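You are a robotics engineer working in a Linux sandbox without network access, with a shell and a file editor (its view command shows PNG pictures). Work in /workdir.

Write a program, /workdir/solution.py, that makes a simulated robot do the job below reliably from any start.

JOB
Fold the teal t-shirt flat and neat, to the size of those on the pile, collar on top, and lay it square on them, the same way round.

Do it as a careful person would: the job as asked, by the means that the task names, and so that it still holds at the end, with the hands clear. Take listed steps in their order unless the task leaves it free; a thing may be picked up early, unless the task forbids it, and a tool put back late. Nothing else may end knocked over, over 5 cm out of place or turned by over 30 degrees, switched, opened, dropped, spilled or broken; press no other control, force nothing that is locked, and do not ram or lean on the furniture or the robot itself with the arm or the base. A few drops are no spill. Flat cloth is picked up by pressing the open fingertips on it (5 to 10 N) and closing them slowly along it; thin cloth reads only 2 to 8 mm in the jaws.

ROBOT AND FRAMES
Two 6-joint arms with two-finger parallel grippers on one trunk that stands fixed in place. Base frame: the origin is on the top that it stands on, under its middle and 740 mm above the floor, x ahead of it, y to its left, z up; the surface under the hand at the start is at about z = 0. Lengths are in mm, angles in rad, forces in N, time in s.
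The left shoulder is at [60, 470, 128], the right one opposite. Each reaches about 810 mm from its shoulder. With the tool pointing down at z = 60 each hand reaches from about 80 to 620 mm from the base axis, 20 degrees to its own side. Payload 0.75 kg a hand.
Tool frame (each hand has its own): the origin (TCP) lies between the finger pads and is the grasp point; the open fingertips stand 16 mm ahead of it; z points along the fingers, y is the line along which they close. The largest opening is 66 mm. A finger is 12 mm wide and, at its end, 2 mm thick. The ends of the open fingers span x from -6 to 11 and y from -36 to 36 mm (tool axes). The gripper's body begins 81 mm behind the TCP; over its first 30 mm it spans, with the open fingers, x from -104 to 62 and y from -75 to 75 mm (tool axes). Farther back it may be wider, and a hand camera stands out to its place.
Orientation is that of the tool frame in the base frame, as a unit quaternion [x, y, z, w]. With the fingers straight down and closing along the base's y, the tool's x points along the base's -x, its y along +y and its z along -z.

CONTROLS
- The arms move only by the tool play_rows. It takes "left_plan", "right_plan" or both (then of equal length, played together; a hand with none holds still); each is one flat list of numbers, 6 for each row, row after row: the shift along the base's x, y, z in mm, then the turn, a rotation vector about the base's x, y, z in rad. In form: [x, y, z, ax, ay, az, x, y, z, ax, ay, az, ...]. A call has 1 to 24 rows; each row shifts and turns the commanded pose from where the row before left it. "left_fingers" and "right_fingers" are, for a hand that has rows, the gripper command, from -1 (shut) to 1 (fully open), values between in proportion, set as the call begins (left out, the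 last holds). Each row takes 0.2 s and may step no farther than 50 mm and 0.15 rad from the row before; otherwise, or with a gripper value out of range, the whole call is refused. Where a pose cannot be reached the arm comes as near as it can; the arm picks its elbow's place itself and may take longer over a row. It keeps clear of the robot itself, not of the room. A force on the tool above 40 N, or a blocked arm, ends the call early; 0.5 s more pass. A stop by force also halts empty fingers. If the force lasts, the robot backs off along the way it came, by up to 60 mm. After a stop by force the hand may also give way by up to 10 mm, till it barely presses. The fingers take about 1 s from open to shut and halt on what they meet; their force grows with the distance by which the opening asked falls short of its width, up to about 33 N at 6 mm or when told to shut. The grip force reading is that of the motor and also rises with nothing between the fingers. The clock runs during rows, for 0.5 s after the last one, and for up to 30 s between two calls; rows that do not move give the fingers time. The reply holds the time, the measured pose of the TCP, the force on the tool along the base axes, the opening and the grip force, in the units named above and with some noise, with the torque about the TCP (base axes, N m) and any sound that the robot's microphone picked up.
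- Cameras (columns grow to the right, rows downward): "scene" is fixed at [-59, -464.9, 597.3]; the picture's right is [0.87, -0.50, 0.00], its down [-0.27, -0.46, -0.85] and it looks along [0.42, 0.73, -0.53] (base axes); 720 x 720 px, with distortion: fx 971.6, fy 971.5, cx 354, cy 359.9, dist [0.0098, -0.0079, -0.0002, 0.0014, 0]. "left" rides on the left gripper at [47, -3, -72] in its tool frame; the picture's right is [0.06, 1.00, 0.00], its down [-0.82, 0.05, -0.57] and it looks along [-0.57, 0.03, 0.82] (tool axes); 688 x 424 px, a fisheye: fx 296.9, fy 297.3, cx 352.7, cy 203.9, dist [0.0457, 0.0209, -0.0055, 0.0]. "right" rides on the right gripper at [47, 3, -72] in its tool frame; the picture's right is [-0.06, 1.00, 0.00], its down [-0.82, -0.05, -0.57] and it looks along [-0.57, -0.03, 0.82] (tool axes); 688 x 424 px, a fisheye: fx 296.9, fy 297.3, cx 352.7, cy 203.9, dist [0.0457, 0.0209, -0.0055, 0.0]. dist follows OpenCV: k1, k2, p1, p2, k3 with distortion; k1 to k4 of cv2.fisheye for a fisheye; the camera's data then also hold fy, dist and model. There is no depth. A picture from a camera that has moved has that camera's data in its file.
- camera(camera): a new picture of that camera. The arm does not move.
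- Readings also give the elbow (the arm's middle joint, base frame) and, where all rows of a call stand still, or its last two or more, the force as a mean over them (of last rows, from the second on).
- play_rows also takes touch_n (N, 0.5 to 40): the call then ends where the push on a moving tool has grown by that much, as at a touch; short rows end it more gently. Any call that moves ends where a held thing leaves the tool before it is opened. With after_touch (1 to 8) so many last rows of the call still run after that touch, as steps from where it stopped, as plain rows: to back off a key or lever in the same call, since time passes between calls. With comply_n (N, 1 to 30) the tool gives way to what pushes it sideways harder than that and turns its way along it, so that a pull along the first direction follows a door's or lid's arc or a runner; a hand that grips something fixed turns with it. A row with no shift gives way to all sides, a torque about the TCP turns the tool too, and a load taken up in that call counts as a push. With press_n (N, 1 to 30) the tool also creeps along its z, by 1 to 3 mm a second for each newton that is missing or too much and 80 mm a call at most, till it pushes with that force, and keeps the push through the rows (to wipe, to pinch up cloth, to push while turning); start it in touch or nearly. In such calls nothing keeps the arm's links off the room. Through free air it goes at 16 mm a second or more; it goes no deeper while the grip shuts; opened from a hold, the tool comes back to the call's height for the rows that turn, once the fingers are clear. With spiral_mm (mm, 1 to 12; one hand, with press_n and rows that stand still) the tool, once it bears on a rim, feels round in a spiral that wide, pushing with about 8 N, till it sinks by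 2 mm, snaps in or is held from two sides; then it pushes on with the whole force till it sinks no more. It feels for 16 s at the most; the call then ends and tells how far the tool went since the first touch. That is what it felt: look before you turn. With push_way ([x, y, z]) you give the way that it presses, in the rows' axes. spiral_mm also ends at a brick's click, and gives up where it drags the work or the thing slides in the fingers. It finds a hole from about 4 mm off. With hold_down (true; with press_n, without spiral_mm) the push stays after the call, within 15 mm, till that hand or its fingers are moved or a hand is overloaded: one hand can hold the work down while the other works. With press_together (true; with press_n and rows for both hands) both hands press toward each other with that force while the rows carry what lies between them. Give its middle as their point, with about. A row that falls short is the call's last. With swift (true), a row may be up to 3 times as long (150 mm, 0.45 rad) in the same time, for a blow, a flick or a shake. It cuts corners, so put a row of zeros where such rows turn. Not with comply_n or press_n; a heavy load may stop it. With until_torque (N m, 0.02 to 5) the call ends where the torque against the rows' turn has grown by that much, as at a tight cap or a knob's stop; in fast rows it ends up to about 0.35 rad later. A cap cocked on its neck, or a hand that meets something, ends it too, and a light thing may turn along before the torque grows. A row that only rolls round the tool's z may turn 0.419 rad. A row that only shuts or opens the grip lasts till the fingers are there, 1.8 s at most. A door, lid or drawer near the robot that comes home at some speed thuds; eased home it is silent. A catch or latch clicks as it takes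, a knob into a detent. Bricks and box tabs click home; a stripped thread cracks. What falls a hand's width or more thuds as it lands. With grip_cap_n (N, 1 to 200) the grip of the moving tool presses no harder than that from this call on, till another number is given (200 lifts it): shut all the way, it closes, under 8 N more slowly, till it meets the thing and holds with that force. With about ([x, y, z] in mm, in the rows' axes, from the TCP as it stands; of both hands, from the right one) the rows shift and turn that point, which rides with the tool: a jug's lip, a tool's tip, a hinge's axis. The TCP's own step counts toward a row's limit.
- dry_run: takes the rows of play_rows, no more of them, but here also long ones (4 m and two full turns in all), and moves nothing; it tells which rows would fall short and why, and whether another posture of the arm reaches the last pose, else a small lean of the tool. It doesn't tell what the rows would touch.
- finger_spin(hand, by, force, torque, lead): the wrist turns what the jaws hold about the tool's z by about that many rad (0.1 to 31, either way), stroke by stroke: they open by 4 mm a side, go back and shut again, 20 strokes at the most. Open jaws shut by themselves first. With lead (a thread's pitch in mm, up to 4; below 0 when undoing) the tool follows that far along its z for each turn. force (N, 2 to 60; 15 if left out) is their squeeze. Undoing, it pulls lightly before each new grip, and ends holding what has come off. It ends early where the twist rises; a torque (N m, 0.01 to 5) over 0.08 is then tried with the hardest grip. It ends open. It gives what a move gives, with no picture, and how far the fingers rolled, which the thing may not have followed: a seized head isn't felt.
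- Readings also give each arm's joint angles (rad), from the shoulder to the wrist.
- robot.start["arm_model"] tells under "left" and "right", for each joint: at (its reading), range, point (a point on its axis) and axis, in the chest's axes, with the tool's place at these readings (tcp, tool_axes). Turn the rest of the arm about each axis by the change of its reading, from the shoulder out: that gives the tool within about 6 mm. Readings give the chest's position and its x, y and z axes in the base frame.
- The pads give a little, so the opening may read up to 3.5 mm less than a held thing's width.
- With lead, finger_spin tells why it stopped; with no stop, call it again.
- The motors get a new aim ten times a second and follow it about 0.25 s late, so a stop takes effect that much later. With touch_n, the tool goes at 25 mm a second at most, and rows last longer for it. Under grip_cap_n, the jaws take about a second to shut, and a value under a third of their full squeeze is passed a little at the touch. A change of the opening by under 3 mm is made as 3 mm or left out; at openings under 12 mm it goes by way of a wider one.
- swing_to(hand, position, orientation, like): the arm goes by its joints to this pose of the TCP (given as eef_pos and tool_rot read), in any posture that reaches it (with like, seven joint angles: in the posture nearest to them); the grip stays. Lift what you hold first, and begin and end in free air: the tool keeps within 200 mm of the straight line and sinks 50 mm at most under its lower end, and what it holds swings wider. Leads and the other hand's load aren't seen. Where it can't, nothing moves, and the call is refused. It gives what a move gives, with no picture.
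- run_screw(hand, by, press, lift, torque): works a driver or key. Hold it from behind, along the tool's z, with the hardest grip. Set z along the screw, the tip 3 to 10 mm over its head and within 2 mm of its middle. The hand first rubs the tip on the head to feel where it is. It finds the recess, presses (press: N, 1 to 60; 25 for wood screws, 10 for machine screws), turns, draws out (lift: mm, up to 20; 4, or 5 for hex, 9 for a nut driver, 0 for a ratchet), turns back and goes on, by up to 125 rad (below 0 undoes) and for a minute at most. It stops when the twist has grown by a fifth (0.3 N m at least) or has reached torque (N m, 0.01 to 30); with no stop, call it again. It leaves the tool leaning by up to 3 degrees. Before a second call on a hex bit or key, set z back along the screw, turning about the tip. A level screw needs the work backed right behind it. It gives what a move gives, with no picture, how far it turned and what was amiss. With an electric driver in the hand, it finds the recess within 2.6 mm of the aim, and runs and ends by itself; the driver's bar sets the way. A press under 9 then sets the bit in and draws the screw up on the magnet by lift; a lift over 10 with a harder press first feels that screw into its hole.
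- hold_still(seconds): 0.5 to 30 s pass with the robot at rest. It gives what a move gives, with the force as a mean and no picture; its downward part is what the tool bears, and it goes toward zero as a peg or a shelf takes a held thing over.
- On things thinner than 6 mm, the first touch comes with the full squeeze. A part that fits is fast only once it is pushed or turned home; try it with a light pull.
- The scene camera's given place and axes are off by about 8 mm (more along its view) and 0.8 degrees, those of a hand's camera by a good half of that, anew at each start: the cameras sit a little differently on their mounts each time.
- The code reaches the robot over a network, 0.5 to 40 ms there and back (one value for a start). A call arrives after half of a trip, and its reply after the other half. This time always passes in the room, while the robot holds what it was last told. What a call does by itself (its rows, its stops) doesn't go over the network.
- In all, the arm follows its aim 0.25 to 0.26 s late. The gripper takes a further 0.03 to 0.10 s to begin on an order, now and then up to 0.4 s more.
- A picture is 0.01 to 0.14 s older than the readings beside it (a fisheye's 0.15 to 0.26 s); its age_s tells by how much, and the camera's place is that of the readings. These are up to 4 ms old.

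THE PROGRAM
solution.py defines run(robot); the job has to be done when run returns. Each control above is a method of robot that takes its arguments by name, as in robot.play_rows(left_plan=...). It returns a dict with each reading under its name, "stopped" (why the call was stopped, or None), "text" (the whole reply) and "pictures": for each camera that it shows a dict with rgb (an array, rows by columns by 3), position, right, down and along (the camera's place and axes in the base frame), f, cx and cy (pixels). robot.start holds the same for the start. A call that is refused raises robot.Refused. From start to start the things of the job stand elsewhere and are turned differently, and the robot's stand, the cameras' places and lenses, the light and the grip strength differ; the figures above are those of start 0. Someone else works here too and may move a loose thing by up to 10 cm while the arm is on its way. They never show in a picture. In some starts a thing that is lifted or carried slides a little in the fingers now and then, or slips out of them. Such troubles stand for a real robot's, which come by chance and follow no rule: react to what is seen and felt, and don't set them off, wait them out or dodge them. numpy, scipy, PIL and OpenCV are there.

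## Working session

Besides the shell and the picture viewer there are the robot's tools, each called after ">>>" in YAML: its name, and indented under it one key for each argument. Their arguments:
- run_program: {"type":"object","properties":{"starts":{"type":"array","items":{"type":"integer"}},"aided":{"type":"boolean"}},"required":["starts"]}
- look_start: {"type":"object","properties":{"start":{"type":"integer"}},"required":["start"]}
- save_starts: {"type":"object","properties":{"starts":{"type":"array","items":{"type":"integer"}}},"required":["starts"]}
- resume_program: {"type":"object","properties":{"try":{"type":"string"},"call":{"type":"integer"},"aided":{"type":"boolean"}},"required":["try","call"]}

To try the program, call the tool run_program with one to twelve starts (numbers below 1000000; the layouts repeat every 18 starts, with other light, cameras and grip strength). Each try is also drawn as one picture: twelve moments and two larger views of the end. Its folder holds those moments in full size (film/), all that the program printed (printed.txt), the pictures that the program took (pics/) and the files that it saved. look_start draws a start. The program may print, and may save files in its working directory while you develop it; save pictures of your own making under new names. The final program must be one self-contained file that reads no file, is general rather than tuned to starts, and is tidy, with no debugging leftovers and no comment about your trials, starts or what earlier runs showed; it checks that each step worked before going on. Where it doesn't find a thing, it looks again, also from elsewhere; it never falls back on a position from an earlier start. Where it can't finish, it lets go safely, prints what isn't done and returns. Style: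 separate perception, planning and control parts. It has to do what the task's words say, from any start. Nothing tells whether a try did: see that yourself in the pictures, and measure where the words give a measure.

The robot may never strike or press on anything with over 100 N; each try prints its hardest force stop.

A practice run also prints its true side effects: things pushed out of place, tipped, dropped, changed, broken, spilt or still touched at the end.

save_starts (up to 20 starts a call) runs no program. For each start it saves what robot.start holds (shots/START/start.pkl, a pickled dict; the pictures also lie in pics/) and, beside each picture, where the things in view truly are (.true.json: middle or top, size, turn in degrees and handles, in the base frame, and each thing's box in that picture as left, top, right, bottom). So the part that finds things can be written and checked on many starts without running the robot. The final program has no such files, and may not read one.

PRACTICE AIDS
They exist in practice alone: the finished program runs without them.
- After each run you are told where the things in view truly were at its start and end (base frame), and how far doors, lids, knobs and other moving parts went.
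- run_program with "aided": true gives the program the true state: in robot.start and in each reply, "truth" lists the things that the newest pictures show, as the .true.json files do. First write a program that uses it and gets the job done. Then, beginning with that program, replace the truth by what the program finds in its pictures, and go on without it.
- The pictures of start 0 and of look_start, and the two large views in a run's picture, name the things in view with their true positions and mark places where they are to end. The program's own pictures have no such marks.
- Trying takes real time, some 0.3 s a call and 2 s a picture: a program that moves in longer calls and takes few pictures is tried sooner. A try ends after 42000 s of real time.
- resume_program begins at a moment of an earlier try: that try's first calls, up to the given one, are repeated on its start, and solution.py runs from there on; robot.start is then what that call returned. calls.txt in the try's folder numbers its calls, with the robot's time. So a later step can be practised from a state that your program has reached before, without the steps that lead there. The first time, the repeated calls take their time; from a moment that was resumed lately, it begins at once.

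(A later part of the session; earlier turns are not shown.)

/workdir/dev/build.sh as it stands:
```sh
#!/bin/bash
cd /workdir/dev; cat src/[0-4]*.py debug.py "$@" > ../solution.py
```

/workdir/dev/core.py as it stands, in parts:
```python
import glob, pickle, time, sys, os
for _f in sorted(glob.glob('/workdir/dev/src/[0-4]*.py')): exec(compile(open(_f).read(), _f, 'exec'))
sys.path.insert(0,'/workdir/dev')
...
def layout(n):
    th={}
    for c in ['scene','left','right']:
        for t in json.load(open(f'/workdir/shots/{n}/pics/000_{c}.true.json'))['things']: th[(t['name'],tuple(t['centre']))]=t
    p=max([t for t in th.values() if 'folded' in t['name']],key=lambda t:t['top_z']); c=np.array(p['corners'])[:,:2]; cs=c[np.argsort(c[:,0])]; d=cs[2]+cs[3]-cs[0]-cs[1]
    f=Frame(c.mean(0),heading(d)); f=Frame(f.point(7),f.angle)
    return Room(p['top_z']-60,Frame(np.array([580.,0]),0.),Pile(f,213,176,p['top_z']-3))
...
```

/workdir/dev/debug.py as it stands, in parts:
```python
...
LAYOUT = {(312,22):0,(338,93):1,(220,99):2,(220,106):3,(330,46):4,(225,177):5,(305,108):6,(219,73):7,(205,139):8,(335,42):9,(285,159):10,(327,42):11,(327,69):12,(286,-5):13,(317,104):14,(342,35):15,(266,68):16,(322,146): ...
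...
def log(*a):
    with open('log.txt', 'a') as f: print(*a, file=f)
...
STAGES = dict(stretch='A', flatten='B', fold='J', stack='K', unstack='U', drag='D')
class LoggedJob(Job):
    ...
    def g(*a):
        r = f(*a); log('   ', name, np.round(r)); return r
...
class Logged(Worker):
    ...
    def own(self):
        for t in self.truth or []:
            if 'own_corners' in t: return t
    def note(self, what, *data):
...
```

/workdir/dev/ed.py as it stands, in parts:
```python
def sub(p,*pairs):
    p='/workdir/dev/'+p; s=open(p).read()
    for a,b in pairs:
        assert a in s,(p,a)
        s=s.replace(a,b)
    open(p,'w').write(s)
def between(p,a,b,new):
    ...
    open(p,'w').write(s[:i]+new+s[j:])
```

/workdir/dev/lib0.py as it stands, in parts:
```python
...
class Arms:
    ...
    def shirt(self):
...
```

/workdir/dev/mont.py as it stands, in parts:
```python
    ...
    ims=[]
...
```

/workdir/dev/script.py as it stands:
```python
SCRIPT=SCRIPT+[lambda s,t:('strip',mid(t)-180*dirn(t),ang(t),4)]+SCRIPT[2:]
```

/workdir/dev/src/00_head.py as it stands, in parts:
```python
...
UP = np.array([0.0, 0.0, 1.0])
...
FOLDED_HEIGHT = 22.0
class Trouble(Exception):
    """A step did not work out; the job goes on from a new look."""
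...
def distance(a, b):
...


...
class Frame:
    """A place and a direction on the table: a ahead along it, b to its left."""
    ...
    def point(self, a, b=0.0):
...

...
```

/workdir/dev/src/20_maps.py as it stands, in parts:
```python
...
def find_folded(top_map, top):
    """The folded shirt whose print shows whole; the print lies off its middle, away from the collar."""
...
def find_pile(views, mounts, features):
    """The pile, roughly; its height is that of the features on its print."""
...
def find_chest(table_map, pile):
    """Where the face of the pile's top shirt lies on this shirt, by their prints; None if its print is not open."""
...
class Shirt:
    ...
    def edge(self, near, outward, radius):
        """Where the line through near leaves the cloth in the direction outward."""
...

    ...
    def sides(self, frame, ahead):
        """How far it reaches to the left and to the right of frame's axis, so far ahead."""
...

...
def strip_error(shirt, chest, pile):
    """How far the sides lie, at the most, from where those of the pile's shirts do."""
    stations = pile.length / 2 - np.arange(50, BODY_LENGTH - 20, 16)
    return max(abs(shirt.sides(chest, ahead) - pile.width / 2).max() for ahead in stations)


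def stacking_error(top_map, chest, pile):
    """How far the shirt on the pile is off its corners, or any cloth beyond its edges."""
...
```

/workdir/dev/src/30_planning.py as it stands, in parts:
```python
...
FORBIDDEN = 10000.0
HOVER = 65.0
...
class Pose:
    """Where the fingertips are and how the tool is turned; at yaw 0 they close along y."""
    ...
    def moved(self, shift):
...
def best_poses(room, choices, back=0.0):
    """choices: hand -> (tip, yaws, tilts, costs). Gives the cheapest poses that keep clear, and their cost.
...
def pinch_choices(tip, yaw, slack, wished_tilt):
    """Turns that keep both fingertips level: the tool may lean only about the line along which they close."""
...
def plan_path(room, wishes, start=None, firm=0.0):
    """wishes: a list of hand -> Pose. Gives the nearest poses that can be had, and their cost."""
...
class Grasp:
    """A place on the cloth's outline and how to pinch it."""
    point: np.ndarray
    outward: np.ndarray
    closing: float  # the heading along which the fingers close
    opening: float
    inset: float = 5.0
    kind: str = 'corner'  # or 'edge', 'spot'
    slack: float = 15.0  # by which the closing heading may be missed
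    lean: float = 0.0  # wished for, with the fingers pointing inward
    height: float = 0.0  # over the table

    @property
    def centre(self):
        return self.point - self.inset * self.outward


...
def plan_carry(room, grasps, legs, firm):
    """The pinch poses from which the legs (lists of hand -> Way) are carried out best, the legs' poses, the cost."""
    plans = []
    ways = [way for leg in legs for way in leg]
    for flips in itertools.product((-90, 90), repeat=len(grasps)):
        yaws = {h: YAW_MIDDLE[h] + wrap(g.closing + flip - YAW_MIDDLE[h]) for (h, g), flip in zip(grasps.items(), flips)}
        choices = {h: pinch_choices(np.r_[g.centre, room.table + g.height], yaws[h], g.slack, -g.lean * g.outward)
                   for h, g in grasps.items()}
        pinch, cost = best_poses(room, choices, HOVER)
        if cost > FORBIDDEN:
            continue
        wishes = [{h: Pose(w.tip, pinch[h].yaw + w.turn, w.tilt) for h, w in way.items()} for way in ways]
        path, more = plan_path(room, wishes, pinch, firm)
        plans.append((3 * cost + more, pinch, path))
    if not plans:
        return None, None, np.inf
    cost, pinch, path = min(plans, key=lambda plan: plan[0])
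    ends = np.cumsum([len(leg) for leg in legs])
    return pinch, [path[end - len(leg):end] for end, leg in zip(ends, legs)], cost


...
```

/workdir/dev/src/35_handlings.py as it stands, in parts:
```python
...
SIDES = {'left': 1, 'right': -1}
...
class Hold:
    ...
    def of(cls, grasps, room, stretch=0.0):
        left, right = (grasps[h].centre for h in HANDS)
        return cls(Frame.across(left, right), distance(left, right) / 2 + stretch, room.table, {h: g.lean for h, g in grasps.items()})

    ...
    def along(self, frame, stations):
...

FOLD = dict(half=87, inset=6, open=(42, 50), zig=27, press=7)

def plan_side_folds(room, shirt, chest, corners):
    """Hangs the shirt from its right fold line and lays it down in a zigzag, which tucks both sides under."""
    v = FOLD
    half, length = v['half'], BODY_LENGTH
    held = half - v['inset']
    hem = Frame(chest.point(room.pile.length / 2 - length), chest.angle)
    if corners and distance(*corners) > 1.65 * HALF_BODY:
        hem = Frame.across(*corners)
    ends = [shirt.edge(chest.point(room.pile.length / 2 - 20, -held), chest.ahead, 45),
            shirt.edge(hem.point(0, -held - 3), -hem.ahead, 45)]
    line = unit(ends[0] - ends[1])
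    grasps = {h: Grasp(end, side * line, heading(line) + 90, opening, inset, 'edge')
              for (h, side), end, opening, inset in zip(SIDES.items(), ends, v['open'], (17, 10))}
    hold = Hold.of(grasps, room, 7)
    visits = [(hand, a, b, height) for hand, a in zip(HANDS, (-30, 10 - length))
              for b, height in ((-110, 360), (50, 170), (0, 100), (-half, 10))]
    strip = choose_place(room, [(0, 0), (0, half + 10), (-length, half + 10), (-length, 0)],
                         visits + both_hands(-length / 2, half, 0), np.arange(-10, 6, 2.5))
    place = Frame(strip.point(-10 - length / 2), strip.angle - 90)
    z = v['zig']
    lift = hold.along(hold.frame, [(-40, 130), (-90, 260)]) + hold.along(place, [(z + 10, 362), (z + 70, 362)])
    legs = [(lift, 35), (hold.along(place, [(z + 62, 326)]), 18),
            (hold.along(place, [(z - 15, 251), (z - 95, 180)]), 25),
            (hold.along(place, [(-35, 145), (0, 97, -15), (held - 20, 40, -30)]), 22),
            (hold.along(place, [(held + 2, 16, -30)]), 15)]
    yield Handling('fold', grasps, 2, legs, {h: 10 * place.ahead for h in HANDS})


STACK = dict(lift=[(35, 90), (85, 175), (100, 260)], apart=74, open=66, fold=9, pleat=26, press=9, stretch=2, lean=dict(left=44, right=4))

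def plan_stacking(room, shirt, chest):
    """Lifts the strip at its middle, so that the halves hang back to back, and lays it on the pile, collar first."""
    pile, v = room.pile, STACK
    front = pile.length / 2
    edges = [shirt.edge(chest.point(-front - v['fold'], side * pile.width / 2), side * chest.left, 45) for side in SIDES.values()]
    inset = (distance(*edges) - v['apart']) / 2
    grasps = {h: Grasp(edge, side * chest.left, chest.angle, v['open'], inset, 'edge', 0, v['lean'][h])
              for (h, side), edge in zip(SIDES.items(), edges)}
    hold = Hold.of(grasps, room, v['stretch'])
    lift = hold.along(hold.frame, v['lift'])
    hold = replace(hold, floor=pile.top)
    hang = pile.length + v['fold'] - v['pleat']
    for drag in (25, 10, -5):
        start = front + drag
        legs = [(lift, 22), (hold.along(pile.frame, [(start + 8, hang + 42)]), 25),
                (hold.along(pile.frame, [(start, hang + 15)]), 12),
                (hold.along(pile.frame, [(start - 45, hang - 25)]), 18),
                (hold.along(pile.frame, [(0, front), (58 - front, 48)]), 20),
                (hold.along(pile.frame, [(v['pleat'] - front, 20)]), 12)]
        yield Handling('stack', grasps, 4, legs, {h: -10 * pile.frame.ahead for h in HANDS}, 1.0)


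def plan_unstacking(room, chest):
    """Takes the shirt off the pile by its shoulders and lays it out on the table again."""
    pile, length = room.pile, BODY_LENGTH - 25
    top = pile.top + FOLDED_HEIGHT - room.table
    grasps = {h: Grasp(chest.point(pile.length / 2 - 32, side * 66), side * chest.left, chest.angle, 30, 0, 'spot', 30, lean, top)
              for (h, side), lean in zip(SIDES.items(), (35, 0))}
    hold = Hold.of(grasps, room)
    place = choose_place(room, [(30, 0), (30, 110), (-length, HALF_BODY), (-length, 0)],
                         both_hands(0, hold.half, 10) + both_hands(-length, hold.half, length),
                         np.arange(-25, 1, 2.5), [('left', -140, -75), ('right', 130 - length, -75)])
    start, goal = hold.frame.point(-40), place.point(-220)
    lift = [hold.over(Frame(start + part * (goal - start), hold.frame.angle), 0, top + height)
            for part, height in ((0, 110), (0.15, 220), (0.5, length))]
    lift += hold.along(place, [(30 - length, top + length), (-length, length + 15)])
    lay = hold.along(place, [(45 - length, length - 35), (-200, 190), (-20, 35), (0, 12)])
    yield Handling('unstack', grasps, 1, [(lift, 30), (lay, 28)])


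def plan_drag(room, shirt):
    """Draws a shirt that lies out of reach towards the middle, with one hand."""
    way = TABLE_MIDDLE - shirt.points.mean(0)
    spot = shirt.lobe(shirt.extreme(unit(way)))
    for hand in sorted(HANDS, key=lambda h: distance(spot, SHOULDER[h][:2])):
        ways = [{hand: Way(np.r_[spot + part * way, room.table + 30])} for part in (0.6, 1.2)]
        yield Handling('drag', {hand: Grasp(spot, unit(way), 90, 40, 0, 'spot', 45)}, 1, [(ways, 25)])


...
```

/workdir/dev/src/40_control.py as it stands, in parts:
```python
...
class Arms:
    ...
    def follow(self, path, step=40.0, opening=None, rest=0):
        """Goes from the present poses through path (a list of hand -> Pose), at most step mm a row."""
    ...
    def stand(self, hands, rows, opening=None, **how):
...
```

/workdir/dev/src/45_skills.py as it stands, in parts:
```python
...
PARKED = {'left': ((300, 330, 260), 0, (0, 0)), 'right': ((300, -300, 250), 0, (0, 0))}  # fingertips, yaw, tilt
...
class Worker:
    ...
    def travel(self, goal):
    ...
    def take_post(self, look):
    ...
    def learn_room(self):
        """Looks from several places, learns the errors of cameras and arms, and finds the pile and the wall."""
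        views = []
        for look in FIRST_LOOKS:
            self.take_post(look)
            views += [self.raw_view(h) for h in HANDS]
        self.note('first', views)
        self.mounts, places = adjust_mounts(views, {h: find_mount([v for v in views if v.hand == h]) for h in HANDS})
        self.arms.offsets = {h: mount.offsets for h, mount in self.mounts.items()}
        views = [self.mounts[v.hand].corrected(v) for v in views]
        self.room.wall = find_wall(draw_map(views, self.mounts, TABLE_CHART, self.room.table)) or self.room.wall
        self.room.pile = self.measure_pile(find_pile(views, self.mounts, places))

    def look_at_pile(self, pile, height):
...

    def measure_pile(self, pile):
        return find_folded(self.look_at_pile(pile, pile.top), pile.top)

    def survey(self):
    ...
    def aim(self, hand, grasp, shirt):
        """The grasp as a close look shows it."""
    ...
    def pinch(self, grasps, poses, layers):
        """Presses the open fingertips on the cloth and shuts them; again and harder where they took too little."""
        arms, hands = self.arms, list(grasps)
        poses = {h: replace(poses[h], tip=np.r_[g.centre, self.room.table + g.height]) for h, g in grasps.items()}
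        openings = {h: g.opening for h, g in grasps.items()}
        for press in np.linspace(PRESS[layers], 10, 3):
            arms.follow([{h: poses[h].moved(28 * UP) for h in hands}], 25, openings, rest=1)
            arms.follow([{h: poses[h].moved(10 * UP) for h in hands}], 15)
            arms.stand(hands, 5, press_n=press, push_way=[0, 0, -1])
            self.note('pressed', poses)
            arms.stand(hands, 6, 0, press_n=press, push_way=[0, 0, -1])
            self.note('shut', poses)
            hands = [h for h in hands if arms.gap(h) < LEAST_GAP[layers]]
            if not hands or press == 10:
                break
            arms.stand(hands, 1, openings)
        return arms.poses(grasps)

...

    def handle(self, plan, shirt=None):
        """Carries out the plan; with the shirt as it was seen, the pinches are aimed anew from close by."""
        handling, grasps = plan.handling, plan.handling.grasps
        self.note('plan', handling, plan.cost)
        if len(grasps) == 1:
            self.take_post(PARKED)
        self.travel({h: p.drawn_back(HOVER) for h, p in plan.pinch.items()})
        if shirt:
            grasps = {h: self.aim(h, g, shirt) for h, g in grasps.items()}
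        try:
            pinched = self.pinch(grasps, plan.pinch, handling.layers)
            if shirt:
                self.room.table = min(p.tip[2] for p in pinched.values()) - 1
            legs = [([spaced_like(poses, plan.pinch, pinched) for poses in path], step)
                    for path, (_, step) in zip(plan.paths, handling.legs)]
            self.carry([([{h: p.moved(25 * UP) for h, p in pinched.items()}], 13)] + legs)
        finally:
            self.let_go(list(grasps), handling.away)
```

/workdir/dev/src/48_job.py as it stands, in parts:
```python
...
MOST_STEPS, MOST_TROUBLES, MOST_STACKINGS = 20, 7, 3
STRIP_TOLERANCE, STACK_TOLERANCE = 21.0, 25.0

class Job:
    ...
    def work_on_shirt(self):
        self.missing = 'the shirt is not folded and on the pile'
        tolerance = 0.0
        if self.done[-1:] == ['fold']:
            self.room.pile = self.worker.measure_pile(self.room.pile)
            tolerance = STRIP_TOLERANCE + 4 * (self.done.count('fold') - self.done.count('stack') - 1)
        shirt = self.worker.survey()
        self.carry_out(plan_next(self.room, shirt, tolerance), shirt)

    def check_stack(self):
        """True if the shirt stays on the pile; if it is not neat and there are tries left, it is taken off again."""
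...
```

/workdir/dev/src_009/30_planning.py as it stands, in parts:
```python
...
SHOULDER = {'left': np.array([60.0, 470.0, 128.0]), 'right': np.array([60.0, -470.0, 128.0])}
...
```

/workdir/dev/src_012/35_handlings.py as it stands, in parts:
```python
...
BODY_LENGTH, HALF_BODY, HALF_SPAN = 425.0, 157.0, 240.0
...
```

```bash
cd /workdir/dev; cp -r src src_013
cat > /tmp/p.py <<'E'
exec(open('/workdir/dev/ed.py').read())
S='/workdir/dev/src/'
between(S+'35_handlings.py','def plan_unstacking','def plan_drag','')
sub(S+'35_handlings.py',
("FOLD = dict(half=87, inset=6, open=(42, 50), zig=27, press=7)","FOLD = dict(half=82, inset=6, open=(42, 50), zig=27, turn=2)"),
("""    ends = [shirt.edge(chest.point(room.pile.length / 2 - 20, -held), chest.ahead, 45),
            shirt.edge(hem.point(0, -held - 3), -hem.ahead, 45)]
""","""    shoulder = Frame(chest.point(room.pile.length / 2 - 20), chest.angle)
    ends = [shirt.edge(end.point(0, v['inset'] - min(out, shirt.sides(end, -30 * way)[1])), way * end.ahead, 45)
            for end, way, out in ((shoulder, 1, half), (hem, -1, half + 3))]
"""),
("""    z = v['zig']
    lift = hold.along(hold.frame, [(-40, 130), (-90, 260)]) + hold.along(place, [(z + 10, 362), (z + 70, 362)])
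    legs = [(lift, 35), (hold.along(place, [(z + 62, 326)]), 18),
            (hold.along(place, [(z - 15, 251), (z - 95, 180)]), 25),
            (hold.along(place, [(-35, 145), (0, 97, -15), (held - 20, 40, -30)]), 22),
""","""    z, hang, turn = v['zig'], held + HALF_SPAN + 5, 2 * half + v['turn']
    lift = hold.along(hold.frame, [(-40, 130), (-90, 260)]) + hold.along(place, [(z + 10, hang + 36), (z + hang - turn - half + 11, hang + 36)])
    legs = [(lift, 35), (hold.along(place, [(z + hang - turn - half + 3, hang)]), 18),
            (hold.along(place, [(z + 72 - half, turn + 71), (z - 8 - half, turn)]), 25),
            (hold.along(place, [(52 - half, turn - 35), (0, turn + 4 - half, -15), (held - 20, 40, -30)]), 22),
"""),
("STACK = dict(lift=[(35, 90), (85, 175), (100, 260)], apart=74, open=66, fold=9, pleat=26, press=9, stretch=2,","STACK = dict(lift=[(35, 90), (85, 175), (100, 260)], apart=74, open=66, fold=9, pleat=26, stretch=3,"),
("""        legs = [(lift, 22), (hold.along(pile.frame, [(start + 8, hang + 42)]), 25),
                (hold.along(pile.frame, [(start, hang + 15)]), 12),
                (hold.along(pile.frame, [(start - 45, hang - 25)]), 18),
""","""        skew = 0.12 * max(distance(pile.frame.point(start, hold.half), SHOULDER['left'][:2]) - 690, 0)
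        landing = Frame(pile.frame.point(0, skew), pile.frame.angle)  # a left arm at full stretch swings the cloth to the right
        legs = [(lift, 22), (hold.along(landing, [(start + 8, hang + 42)]), 25),
                (hold.along(landing, [(start, hang + 15)]), 12),
                (hold.along(landing, [(start - 45, hang - 25)]), 18),
"""))
sub(S+'20_maps.py',
('''    """How far the sides lie, at the most, from where those of the pile's shirts do."""
    stations = pile.length / 2 - np.arange(50, BODY_LENGTH - 20, 16)
    return max(abs(shirt.sides(chest, ahead) - pile.width / 2).max() for ahead in stations)
''','''    """How far a side lies anywhere outside those of the pile's shirts, or for a good stretch inside them."""
    stations = pile.length / 2 - np.arange(50, BODY_LENGTH - 20, 16)
    beyond = np.array([shirt.sides(chest, ahead) for ahead in stations]) - pile.width / 2
    return max(beyond.max(), np.percentile(-beyond, 70, axis=0).max())
'''))
sub(S+'30_planning.py',("    height: float = 0.0  # over the table\n",""),("room.table + g.height","room.table"))
sub(S+'45_skills.py',("self.room.table + g.height","self.room.table"),
("        self.room.pile = self.measure_pile(find_pile(views, self.mounts, places))\n","        rough = find_pile(views, self.mounts, places)\n        self.room.pile = find_folded(self.look_at_pile(rough, rough.top), rough.top)\n"),
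("""    def measure_pile(self, pile):
        return find_folded(self.look_at_pile(pile, pile.top), pile.top)
""","""    def find_pile_again(self):
        pile = self.room.pile
        frame = find_chest(self.look_at_pile(pile, pile.top), pile)
        self.room.pile = frame and replace(pile, frame=frame)
        if not frame:
            raise Trouble('the pile is not where it was')
"""),
('''    def handle(self, plan, shirt=None):
        """Carries out the plan; with the shirt as it was seen, the pinches are aimed anew from close by."""''','''    def handle(self, plan, shirt):
        """Carries out the plan, with the pinches aimed anew from close by."""'''),
("""        if shirt:
            grasps = {h: self.aim(h, g, shirt) for h, g in grasps.items()}
""","""        grasps = {h: self.aim(h, g, shirt) for h, g in grasps.items()}
"""),
("""            if shirt:
                self.room.table = min(p.tip[2] for p in pinched.values()) - 1
""","""            self.room.table = min(p.tip[2] for p in pinched.values()) - 1
"""))
sub(S+'48_job.py',("self.room.pile = self.worker.measure_pile(self.room.pile)","self.worker.find_pile_again()"),
("STRIP_TOLERANCE, STACK_TOLERANCE = 21.0, 25.0","STRIP_TOLERANCE, STACK_TOLERANCE = 25.0, 25.0"))
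E
python3 /tmp/p.py; cat ed.py; cat fake2.py | head -70; sed -n '/^def plan_side_folds/,/^def plan_drag/p' src/35_handlings.py | grep -n 'def '
```

```text
def sub(p,*pairs):
    p='/workdir/dev/'+p; s=open(p).read()
    for a,b in pairs:
        assert a in s,(p,a)
        s=s.replace(a,b)
    open(p,'w').write(s)
def between(p,a,b,new):
    p='/workdir/dev/'+p; s=open(p).read(); i=s.index(a); j=s.index(b,i) if b else len(s)
    open(p,'w').write(s[:i]+new+s[j:])
# rendered kinematic stand-in: python3 fake2.py START [stages]; shirt drawings follow the releases
import pickle, json, numpy as np, sys, os, importlib.util, cv2, math, shutil, time
from scipy.spatial.transform import Rotation as Rot
exec(open('/workdir/dev/lib0.py').read())
TEAL=(62,145,138)
def assets():
    f='/workdir/tmp/assets.pkl'
    if os.path.exists(f): return pickle.load(open(f,'rb'))
    def rect(s,name,z,c,ang):
        files,v,*_=pickle.load(open(f'/workdir/runs/006_start{s}/ba.pkl','rb')); k=[j for j,f in enumerate(files) if f.endswith(name+'.pkl')][0]
        pic=pickle.load(open(f'/workdir/runs/006_start{s}/c_{name}.pkl','rb'))['pic']; R=Rot.from_rotvec(v[k,:3],degrees=True)
        pic=dict(pic,position=pic['position']+v[k,3:],**{a:R.apply(pic[a]) for a in ('right','down','along')})
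        A,B=np.meshgrid(np.arange(-200,200.),np.arange(-200,200.),indexing='ij'); t=math.radians(ang)
        P=np.stack([c[0]+A*math.cos(t)-B*math.sin(t),c[1]+A*math.sin(t)+B*math.cos(t),A*0+z],-1); uv=project(pic,P).astype(np.float32)
        im=cv2.remap(pic['rgb'],uv[...,0],uv[...,1],1); g=im.astype(float); m=((g[...,1]-g[...,0])/(g[...,1]+g[...,0]+15)>.2)
        from scipy import ndimage
        m=ndimage.binary_fill_holes(ndimage.binary_closing(m,iterations=2)); l,_=ndimage.label(m); return im,l==l[200,200]
    pile=rect(5,'right_11',49,(214,-157),37.5); m=np.zeros((400,400),np.uint8)
    cv2.fillPoly(m,[np.array([(200+b,200+a) for a,b in [(-107,-85),(-107,85),(85,90),(107,52),(97,0),(107,-52),(85,-90)]])],1)
    im=pile[0].copy(); im[~pile[1]]=np.median(im[pile[1]],0)
    a=dict(pile=(im,m>0),heap=rect(5,'left_00',10,(225,177),48)); pickle.dump(a,open(f,'wb')); return a
AS=assets()
def drawing(poly,chest=None):
    im=np.zeros((800,800,3),np.uint8); im[:]=np.median(AS['pile'][0][AS['pile'][1]],0); m=np.zeros((800,800),np.uint8)
    if chest is not None: o=int(chest)+200; im[o+100:o+300,300:500]=AS['pile'][0][100:300,100:300]
    cv2.fillPoly(m,[np.array([(400+b,400+a) for a,b in poly],np.int32)],1); return im,m>0
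def sym(half): return half+[(a,-b) for a,b in half[::-1]]
FLAT=sym([(200,0),(210,52),(175,125),(95,240),(15,200),(45,155),(-210,155)])
STRIP=sym([(200,0),(210,52),(190,90),(-210,90)])
SHAPES=dict(A=drawing(sym([(150,225),(100,225),(95,155),(-150,155)])),flat=drawing(FLAT,103),back=drawing(FLAT),strip=drawing(STRIP,103),backstrip=drawing(STRIP),
    side=drawing([(200,0),(210,52),(175,125),(95,240),(15,200),(45,155),(-210,155),(-210,-90),(190,-90),(210,-52)]),
    side2=drawing([(a,-b) for a,b in [(200,0),(210,52),(175,125),(95,240),(15,200),(45,155),(-210,155),(-210,-90),(190,-90),(210,-52)]]),
    packet=AS['pile'],backpacket=drawing(sym([(97,0),(107,52),(85,90),(-107,90)])),heap=AS['heap'])
class Fake:
    class Refused(Exception): pass
    def __init__(s, n, script):
        s.start=pickle.load(open(f'/workdir/shots/{n}/start.pkl','rb')); th={}
        for c in ['scene','left','right']:
            for t in json.load(open(f'/workdir/shots/{n}/pics/000_{c}.true.json'))['things']: th[(t['name'],tuple(t['centre']))]=t
        s.start['truth']=s.truth=list(th.values()); s.st=dict(s.start); s.script=list(script); s.log=[]
        t=[t for t in s.truth if 'own_corners' in t][0]; c=np.array(t['own_corners']); d=c[3]-c[2]
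        s.shirt=('heap',t['centre'][:2],math.degrees(math.atan2(d[1],d[0]))-90,4)
        p=max([t for t in s.truth if 'folded' in t['name']],key=lambda t:t['top_z']); c=np.array(p['corners'])[:,:2]; c=c[np.argsort(c[:,0])]; d=c[2]+c[3]-c[0]-c[1]
        s.pile=('pile',p['centre'][:2],math.degrees(math.atan2(d[1],d[0])),56)
        s.cam={}; s.shut=False; rng=np.random.default_rng(0)
        s.table=np.clip(np.array([190,180,160])+cv2.GaussianBlur(rng.normal(0,40,(900,900)),(0,0),3)[...,None],0,255).astype(np.uint8); s.table[(WALL+400)//2:]=(100,112,130)
        for h in HANDS:
            p=s.start['pictures'][h]; R=Rot.from_quat(s.st[h+'_tool_rot']); r,c=np.indices((424,688)); x=(c-p['cx'])/p['f']; y=(r-p['cy'])/p['fy']; rr=np.hypot(x,y)+1e-9
            T=np.linspace(0,1.5,500); th=np.interp(rr,T*np.polyval(np.r_[p['dist'][::-1],1],T**2),T)
            ray=np.stack([np.sin(th)*x/rr,np.sin(th)*y/rr,np.cos(th)],-1); ax=R.inv().apply(np.array([p[k] for k in ('right','down','along')]))
            m=(np.hypot(c-352,r-204)>345).astype(np.uint8)
            for o in (-1,1):
                uv=project(p,np.array(s.st[h+'_eef_pos'])+R.apply([6,33.5*o,16])); cv2.fillPoly(m,[(np.array([[0,0],[-4,28],[55,300],[400,300],[400,60],[145,56]])*[o,1]+uv).astype(np.int32)],1)
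            s.cam[h]=(R.inv().apply(p['position']-np.array(s.st[h+'_eef_pos'])),ax,ray@ax,m>0,p)
    def tips(s): return {h:np.array(s.st[h+'_eef_pos'])+Rot.from_quat(s.st[h+'_tool_rot']).apply([0,0,16]) for h in HANDS}
    def play_rows(s, **k):
        s.st=dict(s.st); n=0; hs=[h for h in HANDS if h+'_plan' in k]
        for h in HANDS:
            if h in hs:
                r=np.reshape(k[h+'_plan'],(-1,6)); n=len(r); assert 0<n<=24
                assert np.linalg.norm(r[:,:3],axis=1).max()<=50 and np.linalg.norm(r[:,3:],axis=1).max()<=.15, (np.linalg.norm(r[:,:3],axis=1).max(), np.linalg.norm(r[:,3:],axis=1).max())
                R=Rot.from_quat(s.st[h+'_tool_rot']); p=np.array(s.st[h+'_eef_pos'])
                for v in r:
                    R=Rot.from_rotvec(v[3:])*R; p=p+v[:3]; q=ik(h,p,R)
                    if h=='right' and -470+305.9*math.sin(q[1])*math.sin(q[0])<-500: s.st['elbow reach']=f'{p.round()} {-470+305.9*math.sin(q[1])*math.sin(q[0]):.0f}'
                    if q[6]>603 or q[4]>2.2 or abs(q[5])>3.05: s.st[h+' hand out of reach']=f'{p.round()} {q.round(2)}'
                if 'press_n' in k: p[2]=1-R.apply([0,0,16])[2]
                s.st[h+'_eef_pos']=list(p); s.st[h+'_tool_rot']=list(R.as_quat())
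                if h+'_fingers' in k: assert abs(k[h+'_fingers'])<=1; s.st[h+'_finger_gap']=max(6,33*(k[h+'_fingers']+1))
            else: assert h+'_fingers' not in k
1:def plan_side_folds(room, shirt, chest, corners):
32:def plan_stacking(room, shirt, chest):
54:def plan_unstacking(room, chest):
72:def plan_drag(room, shirt):Traceback (most recent call last):
  File "/tmp/p.py", line 3, in <module>
    between(S+'35_handlings.py','def plan_unstacking','def plan_drag','')
    ~~~~~~~^^^^^^^^^^^^^^^^^^^^^^^^^^^^^^^^^^^^^^^^^^^^^^^^^^^^^^^^^^^^^^
  File "<string>", line 8, in between
FileNotFoundError: [Errno 2] No such file or directory: '/workdir/dev//workdir/dev/src/35_handlings.py'
```

```bash
cd /workdir/dev; sed -i "s#^S=.*#S='src/'#" /tmp/p.py; cat >> /tmp/p.py <<'E'
between(S+'48_job.py','    def check_stack','    def run(self)','''    def check_stack(self):
        pile = self.room.pile
        self.missing = 'the shirt is on the pile, but was not seen to be neat'
        top_map = self.worker.look_at_pile(pile, pile.top + FOLDED_HEIGHT)
        chest = find_chest(top_map, pile)
        if chest and stacking_error(top_map, chest, pile) < STACK_TOLERANCE:
            self.missing = None
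        return True

    def carry_out(self, plan, shirt):
        self.worker.handle(plan, shirt)
        self.done.append(plan.handling.name)

''')
E
python3 /tmp/p.py; rm script.py; grep -n script fake2.py | tail -3; cat > e14.py <<'E'

ORDER = [2, 3, 9, 12, 15, 16, 0, 1, 5, 6, 7, 11]
def pat(W, hands, ahead, out, depth, opening=50):
    room, arms = W.room, W.arms
    frame, top = room.pile.frame, room.pile.top
    choices = {h: pinch_choices(np.r_[frame.point(ahead, side * out), top + 20], frame.angle - 90, 15, np.zeros(2)) for h, side in hands.items()}
    poses, cost = best_poses(room, choices, HOVER)
    log('pat', hands, ahead, out, depth, round(cost))
    if cost > FORBIDDEN: return
    over = {h: p.moved(50 * UP) for h, p in poses.items()}
    W.travel(over)
    arms.stand(list(hands), 1, opening)
    down = {h: p.moved(-(20 + depth) * UP) for h, p in poses.items()}
    arms.follow([down], 15, rest=2); W.legs = 0
    W.note('at', down)
    arms.follow([over], 20)
def run(robot):
    W = Logged(robot); W.scenes = 'K3'
    k = 0
    if W.own():
        c = W.own()['centre'][:2]
        n = LAYOUT[min(LAYOUT, key=lambda q: distance(q, c))]
        k = ORDER.index(n) if n in ORDER else 0
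    FOLD.update(half=(82, 77)[k % 2], open=((42, 50), (38, 50))[k % 2]); STACK.update(apart=(72, 90)[k // 2 % 2])
    log('variant', FOLD['half'], STACK['apart'], k % 3)
    job = LoggedJob(W); job.run()
    if job.done[-1:] == ['stack']:
        try:
            for ahead, depth in ((30, 0), (20, 18)):
                W.stage = 'P'
                for hands in ([SIDES] if k % 3 else [dict(right=1), dict(right=-1)]): pat(W, hands, ahead, 50, depth)
                job.check_stack()
            W.take_post(PARKED)
        except Trouble as e: print(e)
    print(''.join(STAGES[d] for d in job.done))
E
./build.sh e14.py; python3 fake2.py 3 2>&1 | tail -5; grep -E 'plan|pat|!!|^P|error|^J at' ../tmp/fake3/log.txt | sed -E 's/ e=\[[^]]*\]//g; s/ F=\[[^]]*\]//g'; python3 -c "
import random
random.seed(14)
print([random.randrange(1000,55000)*18+n for n in [2, 3, 9, 12, 15, 16, 0, 1, 5, 6, 7, 11]])"
```

```text
40:        s.start['truth']=s.truth=list(th.values()); s.st=dict(s.start); s.script=list(script); s.log=[]
72:        if s.shut and not shut and s.script: s.shirt=s.script.pop(0)(s,s.tips())
94:    if os.path.exists('/workdir/dev/script.py'): exec(open('/workdir/dev/script.py').read())
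Done.
ABJK
3 t 207.4 cpu 46
A plan t=25.6 w=12 stretch cost 101 end [array([480., 275.,  35.]), array([ 480., -175.,   35.])]
B plan t=65.4 w=19 flatten cost 569 end [array([102., 217.,  10.]), array([ 89., -81.,  10.])]
    strip_error 151.0
J plan t=104.1 w=26 fold cost 676 end [array([513.,  55.,  16.]), array([116.,  21.,  16.])]
J at t=119.0 w=27 | l [481 -19  26] yaw=-182 tilt=[27 -1] g=6 | r [97 -7 26] yaw=-2 tilt=[-15   1] g=6
J at t=122.5 w=27 | l [517   7 352] yaw=-175 tilt=[ 40 -40] g=6 | r [120 -27 352] yaw=5 tilt=[ 0 16] g=6
J at t=123.8 w=27 | l [517  15 316] yaw=-175 tilt=[ 40 -32] g=6 | r [120 -19 316] yaw=5 tilt=[0 8] g=6
J at t=126.7 w=27 | l [502 186 156] yaw=-175 tilt=[8 0] g=6 | r [105 151 156] yaw=5 tilt=[ 0 24] g=6
J at t=129.4 w=27 | l [511  77  40] yaw=-175 tilt=[21  6] g=6 | r [114  42  40] yaw=5 tilt=[-3 30] g=6
J at t=130.7 w=27 | l [513  55  16] yaw=-175 tilt=[21  6] g=6 | r [116  21  16] yaw=5 tilt=[-3 30] g=6
    strip_error 3.0
K plan t=152.2 w=41 stack cost 701 end [array([  95., -189.,   75.]), array([  63., -260.,   75.])]
    stacking_error 17.0
pat {'left': 1, 'right': -1} 30 50 0 10582
    stacking_error 17.0
pat {'left': 1, 'right': -1} 20 50 18 20368
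    stacking_error 17.0
[144020, 744519, 846801, 908886, 787191, 639808, 309294, 337807, 885191, 319722, 361303, 883937]
```

```bash
cd /workdir/dev; cat > /tmp/a.py <<'E'
exec(open('/workdir/dev/core.py').read())
for n in range(18):
    room=layout(n); frame,top=room.pile.frame,room.pile.top; s=f'{n:2d}'
    for hands in (SIDES,dict(right=1),dict(right=-1)):
        w={h:Pose(np.r_[frame.point(25,side*50),top-10],frame.angle-90*(len(hands)>1)*(1 if h=='left' else -1)+90*(len(hands)==1)) for h,side in hands.items()}
        P,c=plan_path(room,[w]); s+=f' | {c:.0f} '+' '.join(f"{p.yaw-frame.angle:.0f}{p.tilt.astype(int)}" for p in P[0].values())
    print(s)
E
python3 /tmp/a.py
```

```text
 0 | 74 -90[ 16 -24] 75[-16   0] | 0 90[0 0] | 8 90[-8  0]
 1 | 65 -90[ 24 -16] 90[-16   8] | 0 90[0 0] | 0 90[0 0]
 2 | 74 -90[ 16 -16] 90[-24   0] | 0 90[0 0] | 0 90[0 0]
 3 | 95 -90[ 24 -32] 90[-24   0] | 0 90[0 0] | 16 90[  0 -16]
 4 | 69 -90[ 24 -24] 75[-8  0] | 0 90[0 0] | 0 90[0 0]
 5 | 64 -90[32  0] 90[-16   0] | 0 90[0 0] | 0 90[0 0]
 6 | 74 -90[-24 -32] 105[0 0] | 0 90[0 0] | 0 90[0 0]
 7 | 70 -90[ 24 -24] 90[-16   8] | 0 90[0 0] | 0 90[0 0]
 8 | 68 -90[16 -8] 90[-24  24] | 0 90[0 0] | 0 90[0 0]
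 9 | 99 -90[ 16 -32] 75[-24  -8] | 0 90[0 0] | 16 90[  0 -16]
10 | 67 -90[ 16 -16] 75[-16   0] | 0 90[0 0] | 0 90[0 0]
11 | 76 -90[  8 -32] 90[-24   8] | 0 90[0 0] | 8 90[-8  0]
12 | 82 -90[-24 -32] 105[ 8 -8] | 0 90[0 0] | 8 90[ 0 -8]
13 | 90 -90[ 16 -32] 75[-24   0] | 0 90[0 0] | 16 90[  0 -16]
14 | 69 -90[ 24 -24] 90[-16   8] | 0 90[0 0] | 0 90[0 0]
15 | 96 -90[-24 -40] 90[ 16 -16] | 0 90[0 0] | 16 90[  0 -16]
16 | 86 -90[  8 -32] 90[-32   8] | 0 90[0 0] | 16 90[  0 -16]
17 | 60 -90[24 -8] 90[-16   8] | 0 90[0 0] | 0 90[0 0]
```

```bash
cd /workdir/dev; python3 - <<'E'
exec(open('/workdir/dev/ed.py').read())
sub('e14.py',("""    choices = {h: pinch_choices(np.r_[frame.point(ahead, side * out), top + 20], frame.angle - 90, 15, np.zeros(2)) for h, side in hands.items()}
    poses, cost = best_poses(room, choices, HOVER)
""","""    (poses,), cost = plan_path(room, [{h: Pose(np.r_[frame.point(ahead, side * out), top - 10], frame.angle - 90 * SIDES[h]) for h, side in hands.items()}])
    poses = {h: p.moved(30 * UP) for h, p in poses.items()}; opening = 60 / len(hands)
"""),("[SIDES] if k % 3 else","[SIDES] if k % 3 == 0 else"))
E
./build.sh e14.py; python3 fake2.py 3 2>&1 | tail -5; grep -E 'pat|!!|^P' ../tmp/fake3/log.txt | sed -E 's/ e=\[[^]]*\]//g; s/ F=\[[^]]*\]//g'
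```

```text
Done.
ABJK
3 t 242.8 cpu 47
pat {'right': 1} 30 50 0 0
P at t=198.6 w=44 | r [ 199 -223   55] yaw=66 tilt=[0 0] g=60.0
pat {'right': -1} 30 50 0 16
   !! P 202.6 elbow reach [ 158. -311.  140.] -514
   !! P 203.3 elbow reach [ 158. -311.  140.] -514
   !! P 205.4 elbow reach [ 158. -311.  110.] -502
P at t=205.4 w=44 | r [ 159 -314   55] yaw=66 tilt=[  0 -16] g=60.0
   !! P 206.9 elbow reach [ 159. -310.  144.] -514
pat {'right': 1} 20 50 18 0
P at t=222.9 w=46 | r [ 190 -219   37] yaw=66 tilt=[0 0] g=60.0
pat {'right': -1} 20 50 18 16
   !! P 227.1 elbow reach [ 149. -307.  140.] -514
   !! P 227.8 elbow reach [ 149. -307.  140.] -514
   !! P 230.1 elbow reach [ 149. -307.  108.] -502
P at t=230.1 w=46 | r [ 150 -310   37] yaw=66 tilt=[  0 -16] g=60.0
   !! P 231.8 elbow reach [ 149. -306.  144.] -515
```

```bash
cd /workdir/dev; python3 - <<'E'
exec(open('/workdir/dev/ed.py').read())
sub('e14.py',("side * out), top - 10]","side * out), top + 70]"),("p.moved(30 * UP) for h, p in poses.items()}; opening","p.moved(-50 * UP) for h, p in poses.items()}; opening"))
E
./build.sh e14.py; python3 fake2.py 16 2>&1 | tail -3; grep -E 'pat|!!|^P' ../tmp/fake16/log.txt | sed -E 's/ e=\[[^]]*\]//g; s/ F=\[[^]]*\]//g';  python3 fake2.py 12 2>&1 | tail -3; grep -E 'pat|!!|^P' ../tmp/fake12/log.txt | sed -E 's/ e=\[[^]]*\]//g; s/ F=\[[^]]*\]//g'
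```

```text
Done.
ABJK
16 t 239.4 cpu 40
pat {'right': 1} 30 50 0 0
P at t=196.4 w=37 | r [ 191 -216   55] yaw=81 tilt=[0 0] g=60.0
pat {'right': -1} 30 50 0 23
P at t=203.0 w=37 | r [ 176 -315   55] yaw=81 tilt=[-16 -16] g=60.0
pat {'right': 1} 20 50 18 0
P at t=220.3 w=38 | r [ 181 -215   37] yaw=81 tilt=[0 0] g=60.0
pat {'right': -1} 20 50 18 24
P at t=227.3 w=38 | r [ 166 -314   37] yaw=81 tilt=[-16 -16] g=60.0
Done.
ABJK
12 t 235.4 cpu 42
pat {'left': 1, 'right': -1} 30 50 0 75
P at t=200.5 w=37 | l [ 176 -176   55] yaw=-111 tilt=[ 16 -32] g=30.0 | r [ 141 -269   55] yaw=69 tilt=[-32   8] g=30.0
pat {'left': 1, 'right': -1} 20 50 18 75
P at t=221.4 w=40 | l [ 167 -172   37] yaw=-111 tilt=[ 24 -24] g=30.0 | r [ 131 -266   37] yaw=69 tilt=[-32   0] g=30.0
```

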